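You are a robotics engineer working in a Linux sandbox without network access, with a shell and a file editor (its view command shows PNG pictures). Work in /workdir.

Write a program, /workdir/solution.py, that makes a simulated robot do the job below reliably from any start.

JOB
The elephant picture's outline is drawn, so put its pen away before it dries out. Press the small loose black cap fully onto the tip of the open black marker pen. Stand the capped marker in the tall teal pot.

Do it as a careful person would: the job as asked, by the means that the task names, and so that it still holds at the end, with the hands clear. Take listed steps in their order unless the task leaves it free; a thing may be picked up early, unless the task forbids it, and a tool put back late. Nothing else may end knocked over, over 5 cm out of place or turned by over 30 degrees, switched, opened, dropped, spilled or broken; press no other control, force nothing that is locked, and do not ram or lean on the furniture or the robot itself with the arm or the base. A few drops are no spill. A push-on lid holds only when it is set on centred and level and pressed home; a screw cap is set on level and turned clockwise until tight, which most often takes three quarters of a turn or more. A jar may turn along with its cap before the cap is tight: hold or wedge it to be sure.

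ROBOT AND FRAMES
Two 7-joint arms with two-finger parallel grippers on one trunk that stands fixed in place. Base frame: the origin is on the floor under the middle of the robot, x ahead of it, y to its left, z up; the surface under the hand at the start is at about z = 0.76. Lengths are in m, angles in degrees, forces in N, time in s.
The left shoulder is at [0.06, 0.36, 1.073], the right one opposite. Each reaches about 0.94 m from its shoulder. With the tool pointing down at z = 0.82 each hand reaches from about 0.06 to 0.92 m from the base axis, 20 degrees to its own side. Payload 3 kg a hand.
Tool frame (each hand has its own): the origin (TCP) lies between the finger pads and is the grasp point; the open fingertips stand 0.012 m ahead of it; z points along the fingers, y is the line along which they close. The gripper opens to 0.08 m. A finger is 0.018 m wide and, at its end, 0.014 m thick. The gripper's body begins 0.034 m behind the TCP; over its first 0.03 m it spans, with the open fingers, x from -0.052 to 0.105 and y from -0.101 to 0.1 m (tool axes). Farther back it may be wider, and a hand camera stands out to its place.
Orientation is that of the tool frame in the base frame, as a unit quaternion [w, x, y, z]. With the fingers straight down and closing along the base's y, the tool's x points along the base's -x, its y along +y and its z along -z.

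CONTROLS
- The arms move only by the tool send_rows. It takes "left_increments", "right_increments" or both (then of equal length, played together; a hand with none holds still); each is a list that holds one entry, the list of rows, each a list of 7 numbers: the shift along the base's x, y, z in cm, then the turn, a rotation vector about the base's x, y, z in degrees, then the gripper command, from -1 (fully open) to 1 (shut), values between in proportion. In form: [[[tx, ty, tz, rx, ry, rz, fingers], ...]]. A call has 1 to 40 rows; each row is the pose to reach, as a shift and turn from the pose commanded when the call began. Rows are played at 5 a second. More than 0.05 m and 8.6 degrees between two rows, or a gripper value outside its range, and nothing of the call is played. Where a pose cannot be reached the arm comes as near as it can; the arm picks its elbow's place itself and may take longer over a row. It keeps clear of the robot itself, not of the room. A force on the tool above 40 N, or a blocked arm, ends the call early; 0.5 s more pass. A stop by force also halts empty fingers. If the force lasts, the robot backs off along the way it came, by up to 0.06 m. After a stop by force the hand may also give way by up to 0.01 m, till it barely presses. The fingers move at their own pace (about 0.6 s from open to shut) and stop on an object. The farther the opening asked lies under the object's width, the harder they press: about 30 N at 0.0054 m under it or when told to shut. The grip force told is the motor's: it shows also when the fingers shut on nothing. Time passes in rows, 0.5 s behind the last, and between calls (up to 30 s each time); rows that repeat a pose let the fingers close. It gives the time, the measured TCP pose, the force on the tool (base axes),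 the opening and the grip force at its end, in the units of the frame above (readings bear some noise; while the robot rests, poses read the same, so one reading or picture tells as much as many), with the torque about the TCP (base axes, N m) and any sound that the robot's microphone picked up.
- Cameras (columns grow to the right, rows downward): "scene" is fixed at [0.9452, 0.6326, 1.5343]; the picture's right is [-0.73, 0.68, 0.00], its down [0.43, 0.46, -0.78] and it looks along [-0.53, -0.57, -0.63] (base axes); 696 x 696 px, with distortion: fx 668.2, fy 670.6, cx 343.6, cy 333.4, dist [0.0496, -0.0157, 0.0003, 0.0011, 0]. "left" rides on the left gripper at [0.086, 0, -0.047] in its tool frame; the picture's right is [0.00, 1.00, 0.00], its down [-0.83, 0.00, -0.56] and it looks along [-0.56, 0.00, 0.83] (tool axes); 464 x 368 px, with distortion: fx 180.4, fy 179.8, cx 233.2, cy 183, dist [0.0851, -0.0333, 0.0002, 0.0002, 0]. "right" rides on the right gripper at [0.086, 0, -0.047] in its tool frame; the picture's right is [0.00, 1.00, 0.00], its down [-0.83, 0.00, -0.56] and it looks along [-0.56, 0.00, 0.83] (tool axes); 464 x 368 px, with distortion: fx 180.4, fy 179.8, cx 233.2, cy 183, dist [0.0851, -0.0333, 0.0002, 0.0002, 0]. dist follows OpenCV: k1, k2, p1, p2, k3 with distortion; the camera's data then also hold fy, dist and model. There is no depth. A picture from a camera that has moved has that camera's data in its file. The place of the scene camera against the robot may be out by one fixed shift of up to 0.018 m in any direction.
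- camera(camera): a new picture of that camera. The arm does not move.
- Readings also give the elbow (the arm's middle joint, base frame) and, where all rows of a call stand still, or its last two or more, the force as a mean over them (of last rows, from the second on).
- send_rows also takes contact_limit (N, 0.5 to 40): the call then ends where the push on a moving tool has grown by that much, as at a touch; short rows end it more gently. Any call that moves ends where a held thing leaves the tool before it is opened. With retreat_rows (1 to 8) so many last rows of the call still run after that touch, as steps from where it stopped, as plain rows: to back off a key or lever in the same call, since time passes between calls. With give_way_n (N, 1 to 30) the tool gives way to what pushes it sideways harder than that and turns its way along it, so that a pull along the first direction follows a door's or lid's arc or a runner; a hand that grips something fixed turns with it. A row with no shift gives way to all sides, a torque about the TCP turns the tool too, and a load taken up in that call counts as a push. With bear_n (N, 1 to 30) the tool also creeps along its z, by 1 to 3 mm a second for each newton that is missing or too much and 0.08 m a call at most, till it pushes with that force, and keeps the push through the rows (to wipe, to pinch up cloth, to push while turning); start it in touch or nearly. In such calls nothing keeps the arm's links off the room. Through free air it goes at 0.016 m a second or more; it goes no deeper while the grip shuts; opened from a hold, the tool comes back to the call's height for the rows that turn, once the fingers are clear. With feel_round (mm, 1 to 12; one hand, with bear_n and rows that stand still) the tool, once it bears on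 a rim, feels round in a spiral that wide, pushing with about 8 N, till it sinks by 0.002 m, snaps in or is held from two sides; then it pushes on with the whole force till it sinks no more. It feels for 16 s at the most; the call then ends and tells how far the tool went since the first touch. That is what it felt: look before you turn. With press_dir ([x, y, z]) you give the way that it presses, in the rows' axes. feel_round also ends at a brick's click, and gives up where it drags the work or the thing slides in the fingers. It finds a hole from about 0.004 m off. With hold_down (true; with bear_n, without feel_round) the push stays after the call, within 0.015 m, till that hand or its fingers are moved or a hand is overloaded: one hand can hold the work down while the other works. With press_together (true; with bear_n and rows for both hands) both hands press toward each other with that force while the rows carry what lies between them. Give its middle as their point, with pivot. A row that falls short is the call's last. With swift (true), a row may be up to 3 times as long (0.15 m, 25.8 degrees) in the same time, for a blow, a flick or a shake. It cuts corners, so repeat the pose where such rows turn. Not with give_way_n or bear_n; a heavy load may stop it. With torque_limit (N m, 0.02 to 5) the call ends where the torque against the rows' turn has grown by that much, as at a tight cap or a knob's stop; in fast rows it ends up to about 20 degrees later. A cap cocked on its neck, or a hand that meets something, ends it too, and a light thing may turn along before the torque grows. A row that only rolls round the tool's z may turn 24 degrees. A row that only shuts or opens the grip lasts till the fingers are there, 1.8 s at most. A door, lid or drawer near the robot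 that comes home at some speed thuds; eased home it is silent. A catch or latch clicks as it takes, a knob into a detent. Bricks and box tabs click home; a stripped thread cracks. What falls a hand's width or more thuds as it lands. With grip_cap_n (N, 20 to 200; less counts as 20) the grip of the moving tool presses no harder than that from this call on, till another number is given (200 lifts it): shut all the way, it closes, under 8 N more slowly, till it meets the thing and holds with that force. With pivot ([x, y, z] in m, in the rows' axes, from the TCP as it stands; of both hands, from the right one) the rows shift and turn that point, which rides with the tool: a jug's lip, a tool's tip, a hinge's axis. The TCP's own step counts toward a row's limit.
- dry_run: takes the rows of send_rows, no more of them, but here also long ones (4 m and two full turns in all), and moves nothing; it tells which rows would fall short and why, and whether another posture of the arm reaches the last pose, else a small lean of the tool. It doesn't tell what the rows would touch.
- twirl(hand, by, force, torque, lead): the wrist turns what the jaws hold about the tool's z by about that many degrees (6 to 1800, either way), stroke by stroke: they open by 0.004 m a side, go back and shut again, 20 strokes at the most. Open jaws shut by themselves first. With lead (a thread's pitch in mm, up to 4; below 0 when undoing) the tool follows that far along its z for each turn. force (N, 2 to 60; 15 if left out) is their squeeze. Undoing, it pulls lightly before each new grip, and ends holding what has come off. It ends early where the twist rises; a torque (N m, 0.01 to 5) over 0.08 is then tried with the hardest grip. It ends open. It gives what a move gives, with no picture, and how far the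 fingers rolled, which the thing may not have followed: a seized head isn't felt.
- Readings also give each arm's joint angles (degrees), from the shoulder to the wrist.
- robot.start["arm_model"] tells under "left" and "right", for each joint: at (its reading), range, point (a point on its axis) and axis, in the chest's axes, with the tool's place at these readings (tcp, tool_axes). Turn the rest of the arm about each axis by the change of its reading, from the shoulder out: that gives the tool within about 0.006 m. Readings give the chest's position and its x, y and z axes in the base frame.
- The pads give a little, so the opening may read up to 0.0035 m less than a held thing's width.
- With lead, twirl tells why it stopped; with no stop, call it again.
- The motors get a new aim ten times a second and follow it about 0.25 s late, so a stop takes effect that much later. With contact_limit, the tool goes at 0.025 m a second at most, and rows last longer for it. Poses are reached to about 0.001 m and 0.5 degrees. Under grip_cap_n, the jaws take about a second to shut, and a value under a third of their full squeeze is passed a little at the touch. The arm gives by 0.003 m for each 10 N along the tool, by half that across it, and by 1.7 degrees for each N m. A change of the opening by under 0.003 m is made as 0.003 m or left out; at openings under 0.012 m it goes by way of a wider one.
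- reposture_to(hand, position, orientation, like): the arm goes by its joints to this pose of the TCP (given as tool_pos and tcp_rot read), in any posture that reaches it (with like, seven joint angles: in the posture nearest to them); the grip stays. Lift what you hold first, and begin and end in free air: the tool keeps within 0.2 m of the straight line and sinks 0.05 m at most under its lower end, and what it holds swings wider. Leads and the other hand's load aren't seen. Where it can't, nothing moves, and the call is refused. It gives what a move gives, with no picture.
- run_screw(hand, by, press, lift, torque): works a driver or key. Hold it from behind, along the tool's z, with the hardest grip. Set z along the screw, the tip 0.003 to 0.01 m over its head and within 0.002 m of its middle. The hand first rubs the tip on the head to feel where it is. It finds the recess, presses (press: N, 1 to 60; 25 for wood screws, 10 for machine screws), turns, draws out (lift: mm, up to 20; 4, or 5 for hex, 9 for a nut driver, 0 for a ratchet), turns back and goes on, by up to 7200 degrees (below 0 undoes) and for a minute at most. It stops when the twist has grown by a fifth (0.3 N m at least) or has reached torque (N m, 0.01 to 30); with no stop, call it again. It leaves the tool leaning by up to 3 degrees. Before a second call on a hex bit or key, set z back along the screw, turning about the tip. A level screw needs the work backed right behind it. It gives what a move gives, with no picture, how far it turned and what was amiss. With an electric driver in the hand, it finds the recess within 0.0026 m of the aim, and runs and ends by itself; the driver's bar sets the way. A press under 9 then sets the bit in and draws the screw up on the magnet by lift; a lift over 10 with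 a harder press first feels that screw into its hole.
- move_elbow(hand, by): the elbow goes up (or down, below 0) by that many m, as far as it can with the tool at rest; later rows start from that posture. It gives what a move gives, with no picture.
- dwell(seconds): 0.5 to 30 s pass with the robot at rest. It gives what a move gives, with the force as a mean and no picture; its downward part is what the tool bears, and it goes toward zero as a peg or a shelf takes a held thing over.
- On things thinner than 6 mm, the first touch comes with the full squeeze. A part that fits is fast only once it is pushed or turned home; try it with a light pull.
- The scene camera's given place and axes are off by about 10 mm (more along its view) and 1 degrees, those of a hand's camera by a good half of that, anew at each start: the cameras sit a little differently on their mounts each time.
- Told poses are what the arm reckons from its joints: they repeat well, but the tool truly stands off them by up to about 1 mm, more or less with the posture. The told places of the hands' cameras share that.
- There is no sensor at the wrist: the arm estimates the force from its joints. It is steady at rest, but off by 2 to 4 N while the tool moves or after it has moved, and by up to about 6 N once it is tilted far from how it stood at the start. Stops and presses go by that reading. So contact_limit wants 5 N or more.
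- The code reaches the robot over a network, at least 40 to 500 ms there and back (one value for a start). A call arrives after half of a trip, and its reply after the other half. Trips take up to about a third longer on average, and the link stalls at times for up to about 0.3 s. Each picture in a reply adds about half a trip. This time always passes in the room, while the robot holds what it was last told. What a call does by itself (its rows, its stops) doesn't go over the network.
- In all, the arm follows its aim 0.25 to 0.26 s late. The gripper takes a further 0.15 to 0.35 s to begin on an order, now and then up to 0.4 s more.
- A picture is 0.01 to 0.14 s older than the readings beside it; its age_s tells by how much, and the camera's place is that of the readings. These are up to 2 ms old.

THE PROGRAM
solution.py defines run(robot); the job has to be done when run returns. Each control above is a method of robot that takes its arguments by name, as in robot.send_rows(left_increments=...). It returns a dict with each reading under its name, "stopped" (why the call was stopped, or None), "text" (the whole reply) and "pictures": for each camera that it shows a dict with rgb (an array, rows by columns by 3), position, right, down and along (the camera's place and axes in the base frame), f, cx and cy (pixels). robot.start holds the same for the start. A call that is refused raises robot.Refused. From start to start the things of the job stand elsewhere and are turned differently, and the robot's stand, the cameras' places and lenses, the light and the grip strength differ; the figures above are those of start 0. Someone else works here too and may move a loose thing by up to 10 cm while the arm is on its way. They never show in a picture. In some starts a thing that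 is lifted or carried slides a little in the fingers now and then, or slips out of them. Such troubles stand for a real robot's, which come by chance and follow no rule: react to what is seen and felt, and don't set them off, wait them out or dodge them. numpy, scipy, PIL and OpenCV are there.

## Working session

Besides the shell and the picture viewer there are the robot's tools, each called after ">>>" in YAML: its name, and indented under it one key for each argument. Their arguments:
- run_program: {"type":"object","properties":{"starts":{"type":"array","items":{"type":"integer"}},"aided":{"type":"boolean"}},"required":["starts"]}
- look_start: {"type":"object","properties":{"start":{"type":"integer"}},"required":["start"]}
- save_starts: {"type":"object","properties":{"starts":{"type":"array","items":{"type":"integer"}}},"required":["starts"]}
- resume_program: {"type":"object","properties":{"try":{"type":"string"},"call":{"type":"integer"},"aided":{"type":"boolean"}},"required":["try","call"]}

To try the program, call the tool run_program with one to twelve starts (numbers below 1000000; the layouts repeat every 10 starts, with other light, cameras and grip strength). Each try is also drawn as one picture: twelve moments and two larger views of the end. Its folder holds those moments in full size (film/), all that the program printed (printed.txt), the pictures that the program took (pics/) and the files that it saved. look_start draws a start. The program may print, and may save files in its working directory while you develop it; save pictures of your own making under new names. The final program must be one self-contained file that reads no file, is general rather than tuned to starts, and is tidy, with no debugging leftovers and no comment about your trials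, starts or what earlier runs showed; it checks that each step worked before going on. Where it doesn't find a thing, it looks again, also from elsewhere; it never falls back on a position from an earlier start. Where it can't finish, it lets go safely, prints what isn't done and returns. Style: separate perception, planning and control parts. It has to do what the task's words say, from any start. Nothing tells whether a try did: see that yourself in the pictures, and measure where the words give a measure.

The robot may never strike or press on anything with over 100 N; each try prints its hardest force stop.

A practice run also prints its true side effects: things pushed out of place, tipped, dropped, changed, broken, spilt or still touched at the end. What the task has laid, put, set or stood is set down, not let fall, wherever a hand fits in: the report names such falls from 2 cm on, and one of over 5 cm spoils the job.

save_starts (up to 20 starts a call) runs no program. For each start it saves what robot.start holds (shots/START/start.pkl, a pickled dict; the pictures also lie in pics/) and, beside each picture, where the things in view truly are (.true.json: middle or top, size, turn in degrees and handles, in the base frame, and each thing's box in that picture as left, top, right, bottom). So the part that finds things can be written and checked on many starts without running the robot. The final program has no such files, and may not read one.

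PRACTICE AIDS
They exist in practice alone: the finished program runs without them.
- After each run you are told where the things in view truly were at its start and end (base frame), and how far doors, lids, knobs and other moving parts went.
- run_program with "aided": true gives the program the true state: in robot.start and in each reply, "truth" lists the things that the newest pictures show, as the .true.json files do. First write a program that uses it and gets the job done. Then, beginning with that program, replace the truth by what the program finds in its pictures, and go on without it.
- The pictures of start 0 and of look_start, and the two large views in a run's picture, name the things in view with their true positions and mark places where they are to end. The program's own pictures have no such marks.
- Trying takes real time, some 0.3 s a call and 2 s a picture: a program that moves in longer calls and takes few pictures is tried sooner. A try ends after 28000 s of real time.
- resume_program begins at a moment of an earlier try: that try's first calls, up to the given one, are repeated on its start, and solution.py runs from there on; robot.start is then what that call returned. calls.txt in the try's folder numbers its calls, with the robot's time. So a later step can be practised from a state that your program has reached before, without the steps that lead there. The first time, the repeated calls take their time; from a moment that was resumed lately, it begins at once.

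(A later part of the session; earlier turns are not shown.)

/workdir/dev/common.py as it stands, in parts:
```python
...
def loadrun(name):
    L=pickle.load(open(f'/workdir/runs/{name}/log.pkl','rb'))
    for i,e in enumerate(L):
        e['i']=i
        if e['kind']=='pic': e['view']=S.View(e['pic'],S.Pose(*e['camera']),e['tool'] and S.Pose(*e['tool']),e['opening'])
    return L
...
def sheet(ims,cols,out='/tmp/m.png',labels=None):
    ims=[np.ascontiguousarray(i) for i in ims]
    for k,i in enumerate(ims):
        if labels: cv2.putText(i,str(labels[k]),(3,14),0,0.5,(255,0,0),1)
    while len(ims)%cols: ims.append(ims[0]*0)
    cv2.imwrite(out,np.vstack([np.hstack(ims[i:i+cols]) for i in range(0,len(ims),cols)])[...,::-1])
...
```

```bash
cd /workdir && head -c 29000 src/f_job.py
```

```text
# ========================================================================= the job

WIDTHS = {PEN: (7 * MM, 10.6 * MM), MARKER: (7 * MM, 14.5 * MM), CAP: (9.5 * MM, 14.5 * MM)}
MOST_STEPS, MOST_SETBACKS = 45, 14


class Job:
    def __init__(self, robot):
        self.body = Body(robot)
        self.views = []                                 # of the table, the newest last
        self.leads = {PEN: [], CAP: [], MARKER: []}     # places worth a close look
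        self.moves = dict.fromkeys(self.leads, 0)       # how often each was laid elsewhere
        self.failed = []                                # hands and poses that led to a setback
        self.attempt = None                             # the hand and pose being tried
        self.pot = None                                 # the middle of its rim
        self.pot_home = None                            # where it belongs, while it is moved aside
        self.meetings_tried = self.setbacks = 0
        self.capped = self.potted = False

    def note(self, setback):
        print(f"Trying again: {setback}.")
        self.setbacks += 1
        if self.attempt:
            self.failed.append(self.attempt)
            self.attempt = None
        if self.setbacks > MOST_SETBACKS:
            raise GiveUp("too many steps went wrong")

    # ------------------------------------------------------------------ looking

    def look(self, hand):
        view = self.body.look(hand)
        self.views = self.views[-11:] + [view]
        return view

    def make_room(self, hand, *places):
        """Send the other hand out of the way of a hand that is to go to these places."""
        body, idle = self.body, other(hand)
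        goal = rest_pose(idle, body.held[idle], self.pot, (body.aim[hand].p, *places))
        if length(body.aim[idle].p - goal.p) > 0.02:
            body.travel(idle, goal)

    def look_out(self, hand, pose):
        """A view from a pose; wherever it shows the pot, that is noted."""
        self.make_room(hand, pose.p)
        if not self.body.held[hand]:
            self.body.gap[hand] = 0.08
        self.body.travel(hand, pose)
        view = self.look(hand)
        score, point = find_pot(view, *(WHOLE_TABLE if self.pot is None else (self.pot, 0.15)))
        if score > POT_SCORE:
            self.pot = point
        return view

    def survey(self):
        """Look over the table, find where the hands' cameras sit, and note what is where."""
        body = self.body
        goals = dict(lookouts()[:2])
        body.gap = dict.fromkeys(HANDS, 0.08)
        body.run(goals)
        self.views = list(body.first_views.values())
        for hand in HANDS:
            views = [body.first_views[hand], self.look(hand)]
            if body.cameras[hand].calibrate(views) < 0.55:
                views.append(self.look_out(hand, goals[hand].at_height(TRAVEL)))
                if body.cameras[hand].calibrate(views) < 0.35:
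                    raise GiveUp(f"the {hand} camera does not show its fingers")
        for shape in (PEN, CAP):
            self.leads[shape] = ranked_places(self.views, shape)
        sightings = [find_pot(view, *WHOLE_TABLE) for view in self.views + [body.look("scene")]]
        self.pot = next((point for score, point in sightings if score > POT_SCORE), None)

    def safe_height(self, *points):
        """TCP height for crossing between these points: higher where the pot is near."""
        line = np.linspace(points[0], points[-1], 12)
        if self.pot is not None and distance_to_pot(line, self.pot) > 0.2:
            return TABLE + 0.12
        return TRAVEL

    def inspect(self, shape, point):
        """Look closely at a place, from several sides if need be; returns the rod there, or None."""
        height = TRAVEL + 0.02 if shape is MARKER else self.safe_height(point)
        hand = max((taker(shape), other(taker(shape))),
                   key=lambda hand: min(len(viewpoints(hand, point, height)), 3))
        views, glimpsed = [], False
        for pose in viewpoints(hand, point, height):
            try:
                views.append(self.look_out(hand, pose))
            except Setback as setback:
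                self.note(setback)
                continue
            found = find_rods(views[-1], shape, point, 0.18)
            rod, glimpsed = confirm_rod(views, found), glimpsed or bool(found)
            may_be_hidden = distance_to_pot(point, self.pot) < 0.15
            if rod or (len(views) > 1 and not glimpsed and not may_be_hidden):
                return rod
        return None

    def find(self, shape):
        """The rod on the table: first where it is thought to be, then from all lookouts."""
        visited = []
        for lookout in [None] + lookouts():
            if lookout:
                self.leads[shape] = ranked_places([self.look_out(*lookout)], shape)
            fresh = [point for point in self.leads[shape]
                     if all(length((point - old)[:2]) > 0.05 for old in visited)]
            for point in fresh[:2]:
                visited += [point] if lookout else []
                rod = self.inspect(shape, point)
                if rod:
                    self.leads[shape] = [rod.centre]
                    return rod
        raise GiveUp(f"the {shape.name} is nowhere to be seen")

    # ------------------------------------------------------- taking and putting

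    def hover(self, rod):
        """Plan a grasp and check it from above; returns the hand, its pose and the rod."""
        body, certainty = self.body, 0.0
        for _ in range(3):
            tolerance = 0.03 + 0.15 * self.moves[rod.shape]
            plan = plan_grasp(rod, self.views, self.pot, self.failed, tolerance)
            if plan is None:
                raise GiveUp(f"the {rod.shape.name} lies where no hand can take it")
            hand, pose = plan
            self.empty(hand)
            self.make_room(hand, pose.p)
            self.attempt = plan
            body.gap[hand] = 0.036 if rod.upright else 0.024
            body.travel(hand, pose.shifted(0.055 * UP), self.safe_height(body.aim[hand].p, pose.p))
            view = self.look(hand).tuned_to(rod.shape)
            quality, seen = fit_on_table(view, rod)
            first_try = all(length((old.p - pose.p)[:2]) > 0.1 for _, old in self.failed)
            if first_try and view.shows(seen.ends).all():
                quality *= likeness(view, seen)
            if quality < 0.35 or length(seen.middle - rod.middle) > 15 * MM:
                raise Setback(f"the {rod.shape.name} is no longer where it was")
            lead, agrees = abs(front_lead(view, seen)), seen.axis @ rod.axis > 0
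            if agrees or lead <= certainty:
                seen = seen if agrees else seen.reversed()
                return hand, follow(pose, rod, seen), seen
            rod, certainty = seen, lead
        raise Setback(f"it is not clear which way the {rod.shape.name} points")

    def pick(self, hand, pose, rod):
        """Go down round a rod, check that it is still there, take it and lift it."""
        body = self.body
        body.move(hand, pose.shifted(0.045 * UP))
        met = body.touch(hand, pose.shifted((0 if rod.upright else 5 * MM) * UP))
        if met and (rod.upright or body.pose(hand).p[2] > pose.p[2] + 9 * MM):
            raise Setback(f"the fingers met something above the {rod.shape.name}")
        view = self.look(hand).tuned_to(rod.shape)
        seen, (share,) = fit_rod([view], rod if rod.upright else settle_on_table(view, rod), on_table)
        aside = length(np.cross(seen.middle - rod.middle, rod.axis))
        if share < 0.35 or aside > 8 * MM:
            raise Setback(f"the {rod.shape.name} is no longer where it was")
        if rod.upright:
            pose, rod = follow(pose, rod, seen), seen
            body.move(hand, pose)
        elif body.touch(hand, pose.shifted(-4 * MM * UP), step=1.5 * MM, limit=5):
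            body.move(hand, body.aim[hand].shifted(0.8 * MM * UP))
        else:
            body.move(hand, pose)
        hold = rod.moved(body.pose(hand).inverse())
        hold = Rod(hold.shape, hold.centre * [1, 0, 1], unit(hold.axis * [1, 0, 1]))
        if not body.grip(hand, hold, WIDTHS[rod.shape]):
            body.release(hand, 0.024)
            raise Setback(f"the fingers did not close on the {rod.shape.name}")
        self.attempt = None
        body.rise(hand, self.safe_height(pose.p))
        if rod.shape is CAP and not rod.upright and mouth_lead(body.look(hand), body.load(hand)) < -0.4:
            body.held[hand] = hold.reversed()

    def empty(self, hand):
        """Set what the hand holds on a clear spot of the table."""
        body = self.body
        hold = body.held[hand]
        if hold is None:
            return
        pots = (self.pot, self.pot_home)
        plan = plan_set_down(hand, hold, body.pose(hand), self.views, pots, self.failed)
        if plan is None:
            raise GiveUp(f"there is no clear spot for the {hold.shape.name}")
        pose, rod = plan
        self.make_room(hand, pose.p)
        self.attempt = hand, pose
        body.travel(hand, pose.shifted(0.03 * UP), self.safe_height(body.aim[hand].p, pose.p))
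        if not body.touch(hand, pose.shifted(5 * MM * UP)):
            body.touch(hand, pose.shifted(-6 * MM * UP), step=1.5 * MM, limit=5)
        body.release(hand, 0.036 if hold.upright else 0.022)
        self.attempt = None
        self.leads[hold.shape] = [rod.centre]
        self.moves[hold.shape] += 1
        body.rise(hand, self.safe_height(pose.p))

    def fetch(self, shape):
        """Take a rod off the table; if the pot is in the hand's way, move that aside first."""
        rod = self.find(shape)
        if not grasp_options(rod, self.pot) and grasp_options(rod, None):
            place = plan_pot_place(self.pot, rod, self.views)
            if place is None:
                raise GiveUp(f"the {shape.name} lies too close to the pot")
            self.carry_pot(place)
            rod = self.find(shape)
        self.pick(*self.hover(rod))

    # ------------------------------------------------------------------ joining

    def meet(self):
        """Bring the held pen to a meeting, with the other hand standing off on its axis."""
        body = self.body
        pen, cap = body.held[PEN_HAND], body.held[CAP_HAND] or CAP_IN_HAND
        meetings = plan_meetings(pen, cap, self.pot)
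        meeting = meetings[self.meetings_tried % len(meetings)]
        self.meetings_tried += 1
        pen_pose = meeting.pen_pose(pen)
        stand_off = meeting.cap_pose(cap, pen.moved(pen_pose), -0.09)
        self.make_room(CAP_HAND, stand_off.p)
        body.travel(CAP_HAND, stand_off)
        body.move(PEN_HAND, pen_pose)
        return meeting

    def gauge(self, meeting):
        """Hold the cap beside the pen and measure both holds with both cameras."""
        body = self.body
        aside = 18 * MM * (meeting.beside + meeting.below)
        for depth in (-0.03, 0.024):
            pose = meeting.cap_pose(body.held[CAP_HAND], body.load(PEN_HAND), depth)
            body.move(CAP_HAND, pose.shifted(aside), step=0.02, rest=1)
        views = {hand: body.look(hand) for hand in HANDS}
        shares = []
        for hand, first in ((PEN_HAND, -6 * MM), (CAP_HAND, 6 * MM)):
            hold, share = fit_held(list(views.values()), views[hand].tool, body.held[hand], (first, 1))
            shares.append(share)
            if share > 0.4:
                body.held[hand] = hold
        body.move(CAP_HAND, body.aim[CAP_HAND].shifted(0.04 * meeting.axis), step=0.02)
        if min(shares) <= 0.4 and self.meetings_tried % 3:
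            raise Setback("the cameras do not show pen and cap clearly")
        if not all(ready_to_join(hand, body.held[hand]) for hand in HANDS):
            raise Setback("pen or cap has shifted too far in the fingers")

    def depth(self):
        """How deep the pen's tip is in the cap."""
        pen = self.body.load(PEN_HAND)
        return (pen.front - self.body.load(CAP_HAND).front) @ pen.axis

    def slide_on(self, meeting):
        """Slide the cap over the tip and up to its bead, feeling for the way where it catches."""
        body = self.body
        pen, cap = body.load(PEN_HAND), body.held[CAP_HAND]
        body.move(CAP_HAND, meeting.cap_pose(cap, pen, -6 * MM), step=0.01)
        body.sounds.clear()
        body.touch(CAP_HAND, meeting.cap_pose(cap, pen, HOME_DEPTH - 3 * MM), 3 * MM)
        for width in (3, 4, None):
            if body.heard("snap") or self.depth() > HOME_DEPTH - 7 * MM:
                return
            if width:
                body.run({CAP_HAND: body.aim[CAP_HAND]}, rest=9, bear_n=8, feel_round=width,
                         press_dir=(-pen.axis).tolist())
        if self.depth() < 6 * MM and self.meetings_tried > 1:
            body.held[CAP_HAND] = cap.reversed()
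        raise Setback("the cap caught on the pen's tip")

    def press(self):
        """Push in small steps until the cap snaps home."""
        body = self.body
        axis = body.load(PEN_HAND).axis
        for _ in range(24):
            if (body.heard("snap") or body.force(CAP_HAND) @ axis > 34
                    or self.depth() > HOME_DEPTH + 6 * MM):
                break
            body.run({CAP_HAND: body.aim[CAP_HAND].shifted(-2 * MM * axis)}, rest=1)

    def relax(self):
        """Take the strain out of the two arms, without pulling."""
        body = self.body
        strain = sum(sign * (body.pose(hand).p - body.aim[hand].p)
                     for hand, sign in ((CAP_HAND, 1), (PEN_HAND, -1)))
        body.run({CAP_HAND: body.aim[CAP_HAND].shifted(0.6 * strain)}, step=4 * MM, rest=1)

    def part(self):
        """Draw the cap's hand back along the pen, if the two hands are close."""
        body = self.body
        if length(body.pose(CAP_HAND).p - body.pose(PEN_HAND).p) < 0.17:
            axis = body.pose(PEN_HAND).R[:, 0]
            if body.held[PEN_HAND]:
                axis = body.load(PEN_HAND).axis
            body.run({CAP_HAND: body.aim[CAP_HAND].shifted(0.09 * axis)}, step=0.012)

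    def join(self):
        """Press the held cap onto the held pen; one hand is left holding the capped marker."""
        body = self.body
        meeting = self.meet()
        self.gauge(meeting)
        pen, cap = body.held[PEN_HAND], body.held[CAP_HAND]
        try:
            self.slide_on(meeting)
            self.press()
            self.relax()
        finally:
            self.capped = body.heard("snap") and not body.heard("pop")
            for hand, hold in ((PEN_HAND, pen), (CAP_HAND, cap)):
                if self.capped and body.held[hand]:
                    body.held[hand] = marker_of(hold)
        if not self.capped:
            raise Setback("the cap did not snap home")
        self.meetings_tried = 0
        if cap.upright:
            self.pass_on()
        else:
            body.release(CAP_HAND, 0.022)

    def hand_over(self):
        """Take the capped marker, which the pen's hand holds, by its cap with the other hand."""
        body = self.body
        body.gap[CAP_HAND] = 0.024
        meeting = self.meet()
        body.move(CAP_HAND, meeting.cap_pose(CAP_IN_HAND, body.load(PEN_HAND), -0.02), step=0.02)
        views = {hand: body.look(hand) for hand in HANDS}
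        hold, share = fit_held(list(views.values()), views[PEN_HAND].tool, body.held[PEN_HAND],
                               (-6 * MM, 1))
        if share < 0.4:
            raise Setback("the cameras do not show the marker clearly")
        body.held[PEN_HAND] = hold
        if not ready_to_join(PEN_HAND, hold):
            raise Setback("the marker has shifted too far in the fingers")
        marker = body.load(PEN_HAND)
        body.move(CAP_HAND, meeting.cap_pose(CAP_IN_HAND, marker, 0), step=0.01)
        if body.touch(CAP_HAND, meeting.cap_pose(CAP_IN_HAND, marker, HOME_DEPTH)):
            raise Setback("the fingers met the marker's end")
        if not body.grip(CAP_HAND, marker_of(CAP_IN_HAND), WIDTHS[MARKER]):
            body.release(CAP_HAND, 0.024)
            raise Setback("the fingers did not close on the marker's cap")
        self.pass_on()

    def pass_on(self):
        """Leave the capped marker to the hand that holds its cap."""
        body = self.body
        tool = body.aim[PEN_HAND]
        body.release(PEN_HAND, 0.04)
        body.move(PEN_HAND, tool.shifted(tool.R @ [-0.02, 0, -0.05]), step=0.02)

    def peel_off(self, side):
        """Take the marker's barrel with the pen's hand and lever the cap off the pad it clings to."""
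        body, hold = self.body, marker_of(PEN_IN_HAND)
        meeting = plan_meetings(PEN_IN_HAND, CAP_IN_HAND, self.pot)[0]
        marker = hold.moved(meeting.pen_pose(hold))
        self.make_room(CAP_HAND, meeting.tip)
        body.travel(CAP_HAND, holding_pose(body.held[CAP_HAND], marker, TOOL_X, meeting.below))
        pose = holding_pose(hold, body.load(CAP_HAND), TOOL_Z, meeting.below)
        body.gap[PEN_HAND] = 0.036
        body.travel(PEN_HAND, pose.shifted(-0.04 * meeting.below))
        if body.touch(PEN_HAND, pose) or not body.grip(PEN_HAND, hold, WIDTHS[MARKER]):
            body.release(PEN_HAND, 0.036)
            body.move(PEN_HAND, pose.shifted(-0.06 * meeting.below))
            raise Setback("the fingers did not close on the marker's barrel")
        body.held[CAP_HAND], tool = None, body.aim[CAP_HAND]
        to_pad, shut = side * tool.R[:, 1], body.opening(CAP_HAND)
        for gap in (0.02, 0.03, 0.04):
            body.gap[CAP_HAND] = gap
            body.run({CAP_HAND: tool.shifted((shut - gap) / 2 * to_pad)}, rest=1)
        hinge = body.load(PEN_HAND).front + max(CAP.radii) * to_pad
        for angle in (10, 20, 30):
            peeled = turned_about(pose, hinge, angle * np.cross(meeting.axis, to_pad))
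            body.run({PEN_HAND: peeled}, step=6 * MM, contact_limit=15)
        body.touch(PEN_HAND, body.aim[PEN_HAND].shifted(-12 * MM * to_pad), limit=20)

    # ------------------------------------------------------------------ the pot

    def measure_marker(self):
        """Hold the marker upright and measure how it hangs from the fingers."""
        body = self.body
        self.make_room(CAP_HAND)
        hold = body.held[CAP_HAND]
        body.travel(CAP_HAND, pot_pose(hold, body.aim[CAP_HAND].p, POT_RIM + 0.035))
        view = body.look(CAP_HAND)
        # Seen so nearly end on, the marker shows its lean well but not how far it has slid.
        seen, share = fit_held([view], view.tool, hold, (-1, 44 * MM), play=MM)
        if share > 0.45:
            body.held[CAP_HAND] = seen

    def locate_pot(self):
        """Find the pot's rim from close by: where it is thought to be, then from all lookouts."""
        body = self.body
        for lookout in [None] + lookouts():
            if lookout:
                self.pot = None
                self.look_out(*lookout)
            if self.pot is not None:
                self.make_room(CAP_HAND, self.pot)
                pose = pot_pose(body.held[CAP_HAND], self.pot, POT_RIM + 0.04)
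                body.travel(CAP_HAND, pose.shifted(-0.04 * pose.R[:, 0]))
                score, point = find_pot(self.look(CAP_HAND), self.pot, 0.2)
                if score > POT_SCORE:
                    self.pot = point
                    return
        raise GiveUp("the teal pot is nowhere to be seen")

    def check_pot(self, hand):
        score, point = find_pot(self.look(hand), self.pot, 0.15)
        moved = length(point - self.pot) > 12 * MM
        if score > POT_SCORE:
            self.pot = point
        if moved or score < POT_SCORE / 2:
            raise Setback("the pot is no longer where it was")

    def carry_pot(self, goal):
        """Take the empty pot by its wall and carry it, just off the table, to a place."""
        body, start = self.body, self.pot
        plan = plan_pot_grip(start, goal)
        if plan is None:
            raise GiveUp("no hand can move the pot")
        hand, pose = plan
        self.empty(hand)
        self.make_room(hand, pose.p, goal)
        body.gap[hand] = 0.036
        body.travel(hand, pose.shifted(0.08 * UP))
        self.check_pot(hand)
        pose = pose.shifted(self.pot - start)
        body.move(hand, pose.shifted(0.035 * UP))
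        there = pose.shifted(goal - self.pot)
        self.check_pot(hand)
        if body.touch(hand, pose):
            raise Setback("the fingers met the pot's rim")
        if self.pot_home is None:
            self.pot_home = self.pot
        try:
            body.fingers(hand, 0)
            body.move(hand, pose.shifted(8 * MM * UP), step=4 * MM)
            body.touch(hand, there.shifted(8 * MM * UP), limit=8)
            body.touch(hand, body.aim[hand].at_height(pose.p[2]), step=2 * MM)
        finally:
            self.pot = self.pot + at_height(body.pose(hand).p - pose.p, 0)
            body.fingers(hand, 0.036)
            body.rise(hand, pose.p[2] + 0.08)
        self.check_pot(hand)

    def put_pot_back(self):
        if self.pot_home is not None and length(self.pot - self.pot_home) > 15 * MM:
            self.carry_pot(self.pot_home)
            if length(self.pot - self.pot_home) > 15 * MM:
                raise Setback("the pot is not back in its place")
        self.pot_home = None

    def stand_in_pot(self):
        """Lower the marker onto the pot's floor, lean it toward the wall and let go."""
        body = self.body
        self.measure_marker()
        self.locate_pot()
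        hold = body.held[CAP_HAND]
        body.move(CAP_HAND, pot_pose(hold, self.pot, POT_RIM + 0.02), step=0.02)
        self.check_pot(CAP_HAND)
        if body.touch(CAP_HAND, pot_pose(hold, self.pot, TABLE + 0.03)):
            raise Setback("the marker met something above the pot's floor")
        self.check_pot(CAP_HAND)
        if not body.touch(CAP_HAND, pot_pose(hold, self.pot, TABLE - 0.01), 2 * MM, 5):
            raise Setback("the marker did not reach the pot's floor")
        foot, tool = body.load(CAP_HAND).point(MARKER.stations[0]), body.aim[CAP_HAND]
        lean = 14 * unit(at_height(tool.R[:, 1], 0))
        body.move(CAP_HAND, turned_about(tool, foot, lean).shifted(MM * UP), 8 * MM)
        body.release(CAP_HAND, 0.04)
        body.dropped.append(hold.moved(tool))
        body.rise(CAP_HAND, POT_RIM + 0.09)
        self.check_release(hold)

    def check_release(self, hold):
        """Feel whether the marker has come up with the fingers; if so, have it taken off them."""
        body = self.body
        view = body.look(CAP_HAND)
        if body.grip(CAP_HAND, hold, WIDTHS[MARKER]):
            body.dropped.clear()
            self.peel_off(clinging_side(view, hold))
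            raise Setback("the marker clung to a finger")

    def check_marker(self):
        """Look into the pot from several sides; returns whether the marker stands in it."""
        views = []
        for pose in viewpoints(CAP_HAND, self.pot, POT_RIM + 0.09):
            views.append(self.look_out(CAP_HAND, pose))
            if len(views) > 1 and stands_in_pot(views, self.pot):
                return True
        return False

    # ------------------------------------------------------------ the whole job

    def next_step(self):
        """Do what comes next, going by what the hands hold."""
        body = self.body
        self.put_pot_back()
        if self.capped and body.heard("pop"):
            self.capped = False
            raise GiveUp("the cap has come off again")
        if self.capped and body.held[CAP_HAND] and body.held[CAP_HAND].upright:
            body.dropped.clear()
            self.stand_in_pot()
            return
        self.part()
        while body.dropped:
            rod = body.dropped[-1]
            self.leads[MARKER if self.capped else rod.shape] = [rod.centre]
            near_pot = distance_to_pot(rod.centre, self.pot) < 0.1
            self.potted = self.capped and near_pot and not body.held[PEN_HAND] and self.check_marker()
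            body.dropped.remove(rod)
            if self.potted:
                return
        for hand in HANDS:
            if body.held[hand] and not ready_to_join(hand, body.held[hand]):
                self.empty(hand)
        if not body.held[PEN_HAND]:
            self.fetch(MARKER if self.capped else PEN)
        elif self.capped:
            self.hand_over()
        elif not body.held[CAP_HAND]:
            self.fetch(CAP)
        else:
            self.join()

    def do(self):
        self.survey()
        for _ in range(MOST_STEPS):
            try:
                self.next_step()
            except Setback as setback:
                self.note(setback)
            if self.potted:
                return
        raise GiveUp("the steps did not lead to the end")

    def let_go(self, hand):
        """Put down what the hand holds: on a clear spot, or else straight below."""
        body = self.body
        try:
            self.empty(hand)
        except (Setback, GiveUp):
            if body.held[hand]:
                body.touch(hand, body.aim[hand].at_height(TABLE + FINGERTIP))
                body.release(hand, 0.036)

    def clear(self, hand):
        self.body.travel(hand, rest_pose(hand, self.body.held[hand], self.pot))

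    def withdraw(self):
        """Put down whatever is still held, and take the hands clear."""
        steps = [self.part, self.put_pot_back]
        steps += [partial(step, hand) for hand in HANDS for step in (self.let_go, self.clear)]
        for step in steps:
            try:
                step()
            except (Setback, GiveUp) as trouble:
                print(f"While taking the hands clear: {trouble}.")


def run(robot):
    job = Job(robot)
    try:
        job.do()
        print("Done: the capped marker stands in the teal pot.")
    except (GiveUp, Setback) as trouble:
        left = "the marker is not in the pot" if job.capped else "the marker is not capped or put away"
        print(f"Not done: {left}, because {trouble}.")
    job.withdraw()
```

```bash
cd /workdir && cat src/z_dev.py src/z_fault.py dev/sum.sh dev/common.py; ls runs/046_start913101; cat runs/046_start913101/printed.txt
```

```text
# ---- development wrapper (not in the final file)
import pickle, traceback
np.set_printoptions(precision=1, suppress=True, linewidth=200)
_LOG = []; _TXT = open('dev.txt', 'w')
def _p(*a): print(*a, file=_TXT, flush=True)
def _h(r): return r and f"{r.shape.name} {r.centre*1000} ax {np.degrees(r.axis)}"
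def _wrap(cls, name, after=None):
    f = getattr(cls, name)
    def g(self, *a, **k):
        b = self.body
        _p(f"[{b.reading['t']}] > {name}", *[x.name if isinstance(x, Shape) else (x*1000 if isinstance(x, np.ndarray) else x) for x in a if isinstance(x, (str, Shape, np.ndarray))])
        try: r = f(self, *a, **k)
        except Exception as e:
            _p(f"[{b.reading['t']}] ! {name}: {e}"); raise
        if after: _p(f"[{b.reading['t']}] < {name}", after(self, r))
        return r
    setattr(cls, name, g)
def _st(s, r):
    b = s.body; ax = b.load(PEN_HAND).axis
    return f"{r} depth {s.depth()*1000:.1f} F {b.force('left')@ax:.1f} {b.force('right')@ax:.1f} grip {b.reading['left_grasp_force']} {b.reading['right_grasp_force']}"
_wrap(Job, 'survey', lambda s, r: (s.pot, {k.name: np.array(v)*1000 for k, v in s.leads.items()}, [(c.mount.p-c.told_mount.p)*1000 for c in s.body.cameras.values()]).__repr__().replace('\n', '').replace('array', '').replace('  ', ''))
_wrap(Job, 'inspect', lambda s, r: _h(r))
_wrap(Job, 'pick', lambda s, r: [(_h(s.body.held[h]), s.body.opening(h)) for h in HANDS if s.body.held[h]])
_wrap(Job, 'gauge', lambda s, r: [_h(s.body.held[h]) for h in HANDS])
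_wrap(Job, 'slide_on', _st); _wrap(Job, 'press', _st); _wrap(Job, 'relax', _st)
_wrap(Job, 'measure_marker', lambda s, r: _h(s.body.held['left']))
_wrap(Job, 'locate_pot', lambda s, r: s.pot*1000)
_wrap(Job, 'carry_pot', lambda s, r: s.pot*1000)
for _n in ('meet', 'stand_in_pot', 'pass_on', 'hand_over'): _wrap(Job, _n)
_wrap(Job, 'hover', lambda s, r: (r[0], _h(r[2]), 'yaw', round(azimuth_of(r[1].R[:, 0]))))
_wrap(Job, 'check_marker', lambda s, r: r)
_ip = stands_in_pot
def stands_in_pot(views, pot):
    r = _ip(views, pot); _p('   in_pot', len(views), r); return r
_fp = find_pot
def find_pot(view, near, radius):
    r = _fp(view, near, radius)
    if r[0] > 0.2 or radius < 0.3: _p('   pot', round(r[0], 2), r[1][:2] * 1000)
    return r
import os; _p(os.getcwd())
_fh = fit_held
def fit_held(views, tool, hold, span, **k):
    r = _fh(views, tool, hold, span, **k); _p('   fit_held', _h(hold), '->', _h(r[0]), round(r[1], 2))
    _LOG.append(dict(kind='held', n=[v.n for v in views], tool=(tool.p, tool.R), hold=(hold.shape.name, hold.centre, hold.axis), span=span, out=(r[0].centre, r[0].axis))); return r
_look = Body.look
def _l(self, name):
    class R:
        def camera(_, camera):
            o = rob.camera(camera=camera); _.o = o; return o
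    rob = self.robot; self.robot = r = R()
    try: v = _look(self, name)
    finally: self.robot = rob
    v.n = len(_LOG)
    _LOG.append(dict(kind='pic', cam=name, t=self.reading['t'], pic=r.o['pictures'][name], truth=r.o.get('truth'), camera=(v.camera.p, v.camera.R), tool=v.tool and (v.tool.p, v.tool.R), opening=v.opening, who=[f.name for f in traceback.extract_stack()[-9:-1] if f.name not in ('g', '<listcomp>')]))
    return v
Body.look = _l
_pl = Body._play
def _play2(self, paths, options):
    try: return _pl(self, paths, options)
    finally:
        o = self.reading; x = [l[:110] for l in o['text'].split('\n') if 'heard' in l or 'out of reach' in l]
        if any(f.name == 'press' for f in traceback.extract_stack()) and self.held['right']: _p('   push', round(float(self.force('left') @ self.load('right').axis), 1), round(float(self.force('right') @ self.load('right').axis), 1))
        if o['stopped'] or x or 'bear_n' in options: _p('   call', o['t'], list(paths), options.keys(), (o['stopped'] or '')[:90], x, [self.pose(h).p*1000 for h in paths])
Body._play = _play2
_run = run
def run(robot):
    try: _run(robot)
    finally: pickle.dump(_LOG, open('log.pkl', 'wb'))
_note = Job.note
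def _n2(self, s): _p('   NOTE', s); return _note(self, s)
Job.note = _n2

# ---- fault injection (development only): start = 900000 + 1000 * fault + n
_START = int(os.getcwd().split('start')[-1]); _F = _START // 1000 - 900 if _START >= 900000 else 0
_done = set()
def _once(k):
    if k in _done: return False
    _done.add(k); _p('   FAULT', k); return True
def _drop(job, hand):
    b = job.body; h = b.held[hand]; b.held[hand] = None
    b.fingers(hand, 0.03); b.fingers(hand, 0); b.held[hand] = h; b._check_loads()
def _after(name, fn):
    f = getattr(Job, name)
    def g(self, *a, **k):
        r = f(self, *a, **k); r2 = fn(self, r); return r if r2 is None else r2
    setattr(Job, name, g)
def _holds(job, hand, shape): return job.body.held[hand] and job.body.held[hand].shape is shape and ready_to_join(hand, job.body.held[hand])
if _F == 1: _after('pick', lambda j, r: _drop(j, 'left') if _holds(j, 'left', CAP) and _once('cap@lift') else None)
if _F == 2: _after('meet', lambda j, r: _drop(j, 'left') if _once('cap@meet') else None)
if _F == 3: _after('pick', lambda j, r: _drop(j, 'right') if _holds(j, 'right', PEN) and _once('pen@lift') else None)
if _F == 4: _after('meet', lambda j, r: _drop(j, 'right') if _once('pen@meet') else None)
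if _F == 5: _after('measure_marker', lambda j, r: _drop(j, 'left') if _once('marker@carry') else None)
if _F == 6: _after('locate_pot', lambda j, r: _drop(j, 'left') if _once('marker@pot') else None)
if _F == 7:
    _rng = np.random.default_rng(_START)
    def _off(): return heading(_rng.uniform(0, 360)) * _rng.uniform(0.04, 0.1)
    def _f(j, r):
        if _once('moved ' + r.shape.name):
            r = Rod(r.shape, r.centre + _off(), r.axis); j.leads[r.shape] = [r.centre]; return r
    _after('find', _f)
    def _g(j, r):
        if _once('moved pot'): j.pot = j.pot + _off()
    _after('locate_pot', _g)
if _F == 8:
    def _f(j, r):
        if _once('slide'):
            h = j.body.held['right']; j.body.held['right'] = h.moved(Pose(np.array([0.003, 0, 0]), turn([0, 4, 0])))
    _after('gauge', _f)
if _F == 9:
    def _f(j, r): _once('give up'); raise GiveUp('test')
    _after('measure_marker', _f)
if _F == 10:
    def _f(j, r):
        if _holds(j, 'left', CAP) and _once('mouth up'): j.body.held['left'] = j.body.held['left'].reversed()
    _after('pick', _f)
if _F in (11, 12):
    # put the cap (11) or the marker (12) down beside the pot, from the side that the hand fits
    def _f(j, r):
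        b = j.body
        if not (b.held['left'] and _once('beside pot')): return
        _rng = np.random.default_rng(_START); d = heading(_rng.uniform(-150, 30))
        pose = tool_down(at_height(j.pot + d * (0.058 if _F == 11 else 0.075), 0.895 if _F == 11 else 0.92), -outward('left', j.pot))
        j.make_room('left'); b.travel('left', Pose(pose.p, turn(18 * np.cross(UP, d) + 10 * d) @ pose.R)); _drop(j, 'left')
    _after('pick' if _F == 11 else 'measure_marker', _f)
if _F == 13:
    # up to three drops at random moments of carrying
    _rng = np.random.default_rng(_START); _drops = []; _busy = []
    _pl3 = Body._play
    def _play3(self, paths, options):
        r = _pl3(self, paths, options)
        names = {f.name for f in traceback.extract_stack()}
        if _busy or len(_drops) >= 3 or names & {'slide_on', 'press', 'relax', 'withdraw', 'peel_off', 'grip', 'check_release'} or all(self.held[h] and self.held[h].shape is MARKER for h in HANDS): return r
        for hand in paths:
            h = self.held[hand]
            if h and self.pose(hand).p[2] > TABLE + 0.05 and _rng.random() < {PEN: 0.06, CAP: 0.16, MARKER: 0.13}[h.shape]:
                _drops.append(1); _busy.append(1); _p('   FAULT drop', h.shape.name, self.pose(hand).p * 1000)
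                self.held[hand] = None
                try: self.fingers(hand, 0.03); self.fingers(hand, 0)
                finally: _busy.clear()
                self.held[hand] = h; self._check_loads()
        return r
    Body._play = _play3
#!/bin/sh
# short view of runs' logs
for d in "$@"; do echo "== $d"; grep -E "! |fit_held|< slide_on|< press|< relax|bear_n|in_pot |heard|FAULT|NOTE|< inspect None" runs/$d/dev.txt | sed -e 's/dict_keys//; s/array//g; s/  */ /g' | cut -c1-170; done
import sys,pickle,importlib,numpy as np,cv2,glob,time
sys.path.insert(0,'/workdir')
def build(parts=None):
    src=''.join(open(f).read() for f in sorted(glob.glob('/workdir/src/[a-y]_*.py')))
    import types,os
    for pair in filter(None,os.environ.get('SUB','').split(';;')):
        a,b=pair.split('=>'); assert a in src,a; src=src.replace(a,b)
    m=types.ModuleType('S'); sys.modules['S']=m; exec(compile(src,'S','exec'),m.__dict__); return m
S=build()
from scipy.spatial.transform import Rotation as Rot
np.set_printoptions(precision=2,suppress=True,linewidth=200)
def toolpose(r,h):
    q=r[h+'_tcp_rot']; return S.Pose(np.array(r[h+'_tool_pos']),Rot.from_quat([*q[1:],q[0]]).as_matrix())
def load005(s,ncal=None):
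    L=pickle.load(open(f'/workdir/runs/005_start{s}/log.pkl','rb')); st=pickle.load(open(f'/workdir/shots/{s}/start.pkl','rb'))
    cams={}
    for h in S.HANDS:
        c=cams[h]=S.HandCamera(st['pictures'][h],toolpose(st,h))
        V=[c.view(st['pictures'][h],st[h+'_opening'])]+[c.view(e['pic'],e['read'][h+'_opening']) for e in L if e['cam']==h and e['tag'] in (ncal or('survey','penhover','caphover'))]
        c.q=c.calibrate(V); c.first=V[0]
    for e in L:
        h=e['cam']; e['view']=cams[h].view(e['pic'],e['read'][h+'_opening']) if h!='scene' else S.View(e['pic'],S.told_pose(e['pic']))
    return L,cams,st
def trod(e,name,shape=None):
    c=[t for t in e['truth'] or [] if t['name']==name and (name!='marker cap' or t['centre'][1]<0.3 or t['centre'][2]>0.8) and (name!='marker pen' or t['centre'][1]<0.3 or t['centre'][2]>0.8)]
    return c[0] if c else None
SH={'pen':S.PEN,'cap':S.CAP,'capped marker':S.MARKER}
def loadrun(name):
    L=pickle.load(open(f'/workdir/runs/{name}/log.pkl','rb'))
    for i,e in enumerate(L):
        e['i']=i
        if e['kind']=='pic': e['view']=S.View(e['pic'],S.Pose(*e['camera']),e['tool'] and S.Pose(*e['tool']),e['opening'])
    return L
def tr(e,name): return [(t['centre'],t['yaw'],t['tilt']) for t in e['truth'] or [] if t['name']==name and not (name=='marker cap' and t['tilt']==90 and any(u['name'].endswith(' marker pen') and abs(np.linalg.norm(np.array(u['centre'])-t['centre'])-0.053)<0.003 for u in e['truth']))]
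def sheet(ims,cols,out='/tmp/m.png',labels=None):
    ims=[np.ascontiguousarray(i) for i in ims]
    for k,i in enumerate(ims):
        if labels: cv2.putText(i,str(labels[k]),(3,14),0,0.5,(255,0,0),1)
    while len(ims)%cols: ims.append(ims[0]*0)
    cv2.imwrite(out,np.vstack([np.hstack(ims[i:i+cols]) for i in range(0,len(ims),cols)])[...,::-1])
def strip(e,T,half=100,w=14,step=0.25):
    v=e['view']; ac=S.unit(np.cross(T.axis,T.centre-v.camera.p))
    s=np.arange(-half,half,step)*1e-3; o=np.arange(-w,w,step)*1e-3
    px=v.project(T.point(s)[None]+o[:,None,None]*ac).astype(np.float32)
    return cv2.remap(e['pic']['rgb'],px[...,0],px[...,1],cv2.INTER_CUBIC)
def loadds():
    D=pickle.load(open('/workdir/dev/ds.pkl','rb'))
    for e in D: e['view']=S.View(e['pic'],S.Pose(*e['camera']),S.Pose(*e['tool']),e['opening'])
    return D
def truerod(e,shape):
    t=e['T'].get('marker pen' if shape is S.PEN else 'marker cap')
    if not t or t[0][2]>0.79: return None
    return S.Rod(shape,np.array(t[0]),S.heading(t[1]+90) if t[2]>45 else -S.UP)
def loadds2():
    D=pickle.load(open('/workdir/dev/ds2.pkl','rb'))
    for k in (10,11,12,13,209,210,211,212): D[k]['tag']='bad'
    for e in D:
        e['view']=S.View(e['pic'],S.Pose(*e['camera']),S.Pose(*e['tool']),e['opening'])
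        e['T']=S.Rod(SH[e['shape']],e['c'],S.heading(e['yaw']+90))
    return D
calls.txt
dev.txt
film
film.png
log.pkl
pics
printed.txt
solution.py
Trying again: the capped marker slipped out of the fingers.
Not done: the marker is not in the pot, because the capped marker is nowhere to be seen.
```

```bash
cd /workdir && for s in 913109 913106 913100 913108 912047; do echo == $s; cat runs/046_start$s/printed.txt; done; cat dev/reg.py
```

```text
== 913109
Trying again: the marker clung to a finger.
Done: the capped marker stands in the teal pot.
== 913106
Trying again: the cap slipped out of the fingers.
Trying again: the right hand did not get where it should (out of reach).
Done: the capped marker stands in the teal pot.
== 913100
Trying again: the cap slipped out of the fingers.
Trying again: the cap slipped out of the fingers.
Trying again: the pen slipped out of the fingers.
Done: the capped marker stands in the teal pot.
== 913108
Trying again: the cap slipped out of the fingers.
Trying again: the cap slipped out of the fingers.
Trying again: the cap slipped out of the fingers.
Trying again: the cap slipped out of the fingers.
Trying again: the cap slipped out of the fingers.
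Done: the capped marker stands in the teal pot.
== 912047
Trying again: the capped marker slipped out of the fingers.
Trying again: the capped marker slipped out of the fingers.
Done: the capped marker stands in the teal pot.
# regression of the perception on logged views: reg.py [parts]
from common import *
from multiprocessing import Pool
import os
def P(a,q=(0,10,50,90,100)): return np.percentile(a,q) if len(a) else None
def calib(s):
    L,c,st=load005(s,('survey',)); out=[(c[h].q,(c[h].mount.p-c[h].told_mount.p)*1e3) for h in S.HANDS]
    V=[c[h].first for h in S.HANDS]+[e['view'] for e in L if e['tag']=='survey' and e['cam']!='scene']
    res=[]
    e=[e for e in D if e['run']==f'5_{s}'][3]
    for shape in (S.PEN,S.CAP):
        T=truerod(e,shape); res.append([int(np.linalg.norm(p-T.centre)*1000) for p in S.ranked_places(V,shape)])
    return out,res
def capview(k):
    e=D[k]; v=e['view']; T=truerod(e,S.CAP)
    if T is None or not v.shows(T.ends).all() or np.linalg.norm(T.centre-v.camera.p)>0.3: return None
    c=[(s*S.likeness(v,r),r) for s,r in [S.fit_on_table(v,g) for g in S.guess_rods(v,S.CAP,T.centre,0.18)]]
    good=[q for q,r in c if np.linalg.norm(r.centre-T.centre)<0.008 and r.upright==T.upright]
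    bad=[q for q,r in c if np.linalg.norm(r.centre-T.centre)>0.04]
    return k,max(good,default=0),max(bad,default=0)
def held(run):
    L=loadrun(run); out=[]
    for e in L:
        if e['kind']!='held': continue
        hold=S.Rod(SH[e['hold'][0]],*e['hold'][1:]); V=[L[n]['view'] for n in e['n']]
        if e['span'][0]==0: continue
        r,share=S.fit_held(V,S.Pose(*e['tool']),hold,e['span'],**({'play':1e-3} if len(V)==1 else {}))
        st=hold.shape.stations[0] if len(V)==1 else hold.shape.front
        out.append((run,e['i'],'hang' if len(V)==1 else hold.shape.name,share,r.point(st),r.axis))
    pots=[]; V=[]
    for e in L:
        if e['kind']=='pic' and 'check_marker' in e['who']:
            V.append(e['view'])
            if len(V)==2:
                sc,pot=S.find_pot(V[-1],V[-1].tool.p,0.2); pots.append((run,e['i'],bool(S.stands_in_pot(V,pot))))
        elif e['kind']=='pic': V=[]
    return out,pots
D=loadds(); parts=sys.argv[1] if len(sys.argv)>1 else 'cvmh'
ref=pickle.load(open('ref.pkl','rb')) if os.path.exists('ref.pkl') else {}; new={}
with Pool(2) as p:
    if 'c' in parts:
        R=new['c']=p.map(calib,range(12)); R0=ref.get('c',R)
        print('calib q',P([c[0] for r in R for c in r[0]]),'mount diff',P([np.linalg.norm(c[1]-c0[1]) for r,r0 in zip(R,R0) for c,c0 in zip(r[0],r0[0])]))
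        print(' pen places',[r[1][0] for r in R]); print(' cap places',[r[1][1] for r in R])
    if 'v' in parts:
        R=np.array([r for r in p.map(capview,range(len(D))) if r]); print('cap views',len(R),'q',P(R[:,1]),'low',R[R[:,1]<0.45,0].astype(int),'false',np.sort(R[:,2])[-8:])
    if 'm' in parts:
        items=pickle.load(open('mouth.pkl','rb')); mouth={2,3,7,8,10,11,16,17,21,22,34,35,38,39,51,52,54,55,58,59,60}; R={}
        for k,(s,i,tag,pic,cam,tool,op,c,a,q) in enumerate(items):
            v=S.View(pic,S.Pose(*cam),S.Pose(*tool),op); a=a*np.sign(a@(v.camera.p-c))
            R.setdefault(("H" if tag=="held" else "b" if tag[1]<0.03 else "h",k in mouth),[]).append(S.mouth_lead(v,S.Rod(S.CAP,c,a)))
        print('mouth',{k:(round(min(R[k]),2),round(max(R[k]),2)) for k in sorted(R)})
    if 'h' in parts:
        runs=[r.split('/')[-1] for pat in ('036*','043*','020*','045*') for r in sorted(glob.glob('../runs/'+pat))]
        R=p.map(held,runs); H=new['h']=[x for r in R for x in r[0]]; H0=ref.get('h',H)
        for n in ('pen','cap','capped marker','hang'):
            A=[(a[3],np.linalg.norm(np.cross(a[4]-b[4],b[5]))*1e3,abs((a[4]-b[4])@b[5])*1e3,S.angle_between(a[5],b[5])) for a,b in zip(H,H0) if a[2]==n]; A=np.array(A)
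            print('held',n,len(A),'share',P(A[:,0],(0,10,50)),'side',P(A[:,1],(50,90,100)),'along',P(A[:,2],(50,90,100)),'ang',P(A[:,3],(50,90,100)))
        print('in pot: true',sum(x[2] for r in R for x in r[1]),'false',[x[:2] for r in R for x in r[1] if not x[2]])
if not ref: pickle.dump(new,open('ref.pkl','wb'))
pickle.dump(new,open('/tmp/reg.pkl','wb'))
```

```bash
cd /workdir && tail -30 runs/046_start913101/dev.txt | cut -c1-200; echo; grep -n "" runs/046_start913109/dev.txt | tail -60 | cut -c1-220
```

```text
   pot 0.79 [516. 342.]
[172.1] < inspect None
   pot 0.68 [518. 340.]
   pot 0.01 [640. 248.]
   pot 0.0 [664. 216.]
[187.0] > inspect capped marker [953.9 -76.1 765.7]
[187.0] < inspect None
   pot 0.48 [518. 340.]
   pot 0.0 [368. 190.]
[199.7] > inspect capped marker [ 650.2 -425.8  825.3]
   pot 0.0 [368. 190.]
   pot 0.0 [368. 190.]
[207.6] < inspect None
   pot 0.05 [504. 210.]
   pot 0.0 [368. 190.]
[216.2] > inspect capped marker [ 710.2 -439.2  765. ]
   pot 0.0 [368. 296.]
   pot 0.0 [368. 190.]
[225.1] < inspect None
   pot 0.6 [516. 344.]
[229.5] > inspect capped marker [677.5 468.2 765.2]
   pot 0.12 [646. 450.]
   pot 0.12 [658. 398.]
   pot 0.12 [628. 472.]
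   pot 0.12 [518. 346.]
   pot 0.07 [662. 410.]
[249.1] < inspect None
   pot 0.08 [662. 302.]
[253.0] > inspect capped marker [1027.6  -84.   765.1]
[253.0] < inspect None

26:[61.9] > inspect cap [ 619.9 -137.6  780.9]
27:   pot 0.03 [ 580. -120.]
28:   pot 0.03 [538. -86.]
29:[77.1] < inspect cap [ 619.9 -140.1  779.8] ax [  0.3   0.  -57.3]
30:[77.1] > hover
31:[84.7] < hover ('left', 'cap [ 619.7 -139.5  780.9] ax [  0.   -0.  -57.3]', 'yaw', 60)
32:[84.7] > pick left
33:[93.6] < pick [('cap [0.2 0.  8.2] ax [ 0.1  0.  57.3]', 0.0112), ('pen [21.6 -0.   9.3] ax [57.3 -0.  -0.1]', 0.0095)]
34:[93.6] > meet
35:[100.0] > gauge
36:   fit_held pen [21.6 -0.   9.3] ax [57.3 -0.  -0.1] -> pen [20.8  0.9 13.5] ax [57.1  1.1  4.6] 0.77
37:   fit_held cap [0.2 0.  8.2] ax [ 0.1  0.  57.3] -> cap [ 0.6 -0.1 12.1] ax [-0.8  0.1 57.3] 0.95
38:   FAULT drop cap [ 677.2 -123.3  983.4]
39:[109.1] < gauge ['cap [ 0.6 -0.1 12.1] ax [-0.8  0.1 57.3]', 'pen [20.8  0.9 13.5] ax [57.1  1.1  4.6]']
40:[109.1] > slide_on
41:   call 113.3 ['left'] dict_keys(['contact_limit']) stopped in row 12 (left hand): the force on the tool changed by as much as was asked; the  [] [array([ 674.1, -154.4,  961.8])]
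42:   call 123.5 ['left'] dict_keys(['bear_n', 'feel_round', 'press_dir']) stopped in row 10 (left hand): it sank and bears again, or is held from two sides; the com ['heard: snap'] [array([ 678.2, -167.7,  948.7])]
43:[123.5] < slide_on None depth 34.6 F 4.1 -0.5 grip 22.7 22.8
44:[123.5] > press
45:[123.5] < press None depth 34.6 F 4.1 -0.5 grip 22.7 22.8
46:[123.5] > relax
47:[124.6] < relax None depth 34.7 F 0.5 2.7 grip 22.8 22.9
48:[124.6] > pass_on
49:[127.7] > stand_in_pot
50:[127.7] > measure_marker
51:   call 135.2 ['left'] dict_keys([])  ['left hand out of reach, approached as far as the arm can: row 11 (row 11: the arm is stretched; short by 0.001'] [array([ 676.7, -165.8, 1024.3])]
52:   FAULT drop capped marker [ 676.7 -165.8 1024.3]
53:   fit_held capped marker [-0.1 -0.  65.1] ax [  0.8  -0.1 -57.3] -> capped marker [ 1.9  0.5 64.8] ax [  0.6  -0.8 -57.3] 0.99
54:[138.7] < measure_marker capped marker [ 1.9  0.5 64.8] ax [  0.6  -0.8 -57.3]
55:[138.7] > locate_pot
56:   pot 0.86 [496.  32.]
57:[141.8] < locate_pot [496.  32. 860.]
58:   pot 0.83 [496.  34.]
59:   pot 0.88 [496.  34.]
60:   call 152.6 ['left'] dict_keys(['contact_limit']) stopped in row 15 (left hand): the force on the tool changed by as much as was asked; the  [] [array([498.2,  31.1, 896. ])]
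61:   fit_held capped marker [ 1.9 15.1 64.8] ax [  0.6  -0.8 -57.3] -> capped marker [20.2 15.3 62.1] ax [-15.4  -0.5 -55.2] 0.15
62:   fit_held capped marker [  1.9 -14.1  64.8] ax [  0.6  -0.8 -57.3] -> capped marker [  6.5 -12.9  64.9] ax [ -4.   -1.3 -57.1] 0.97
63:[181.7] ! stand_in_pot: the marker clung to a finger
64:   NOTE the marker clung to a finger
65:[184.0] > hand_over
66:[184.0] > meet
67:   fit_held capped marker [22.  0.  3.] ax [57.3  0.   0. ] -> capped marker [26.   0.3  4.5] ax [57.2  0.6  3.3] 0.81
68:[201.8] > pass_on
69:[205.1] > stand_in_pot
70:[205.1] > measure_marker
71:   call 213.3 ['left'] dict_keys([])  ['left hand out of reach, approached as far as the arm can: row 11 (row 11: the arm is stretched; short by 0.002'] [array([ 677.3, -168.9, 1020.7])]
72:   fit_held capped marker [ 0.  0. 62.] ax [ -0.   -0.  -57.3] -> capped marker [ 3.9  0.9 61.9] ax [ -2.4   0.2 -57.2] 0.89
73:[213.3] < measure_marker capped marker [ 3.9  0.9 61.9] ax [ -2.4   0.2 -57.2]
74:[213.3] > locate_pot
75:   pot 0.85 [496.  32.]
76:[217.2] < locate_pot [496.  32. 860.]
77:   pot 0.85 [496.  34.]
78:   pot 0.85 [496.  34.]
79:   call 228.6 ['left'] dict_keys(['contact_limit']) stopped in row 15 (left hand): the force on the tool changed by as much as was asked; the  [] [array([496.1,  32.1, 894.9])]
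80:   FAULT drop capped marker [502.3   2.2 892.4]
81:[239.0] > check_marker
82:   pot 0.82 [496.  34.]
83:   pot 0.74 [496.  32.]
84:   in_pot 2 True
85:[244.6] < check_marker True
```

```bash
cd /workdir/dev && export OMP_NUM_THREADS=1 && python3 -c "
from common import *
L=loadrun('046_start913101')
E=[e for e in L if e['kind']=='pic' and 'check_marker' in e['who']]
print([e['i'] for e in E])
L2=loadrun('046_start913109')
E2=[e for e in L2 if e['kind']=='pic' and 'check_release' in e['who']]
print([e['i'] for e in E2])
sheet([e['pic']['rgb'] for e in E[:4]+E2],3,labels=[e['i'] for e in E[:4]+E2])
"
```

```text
[20, 21, 22, 23, 24]
[22, 33]
```

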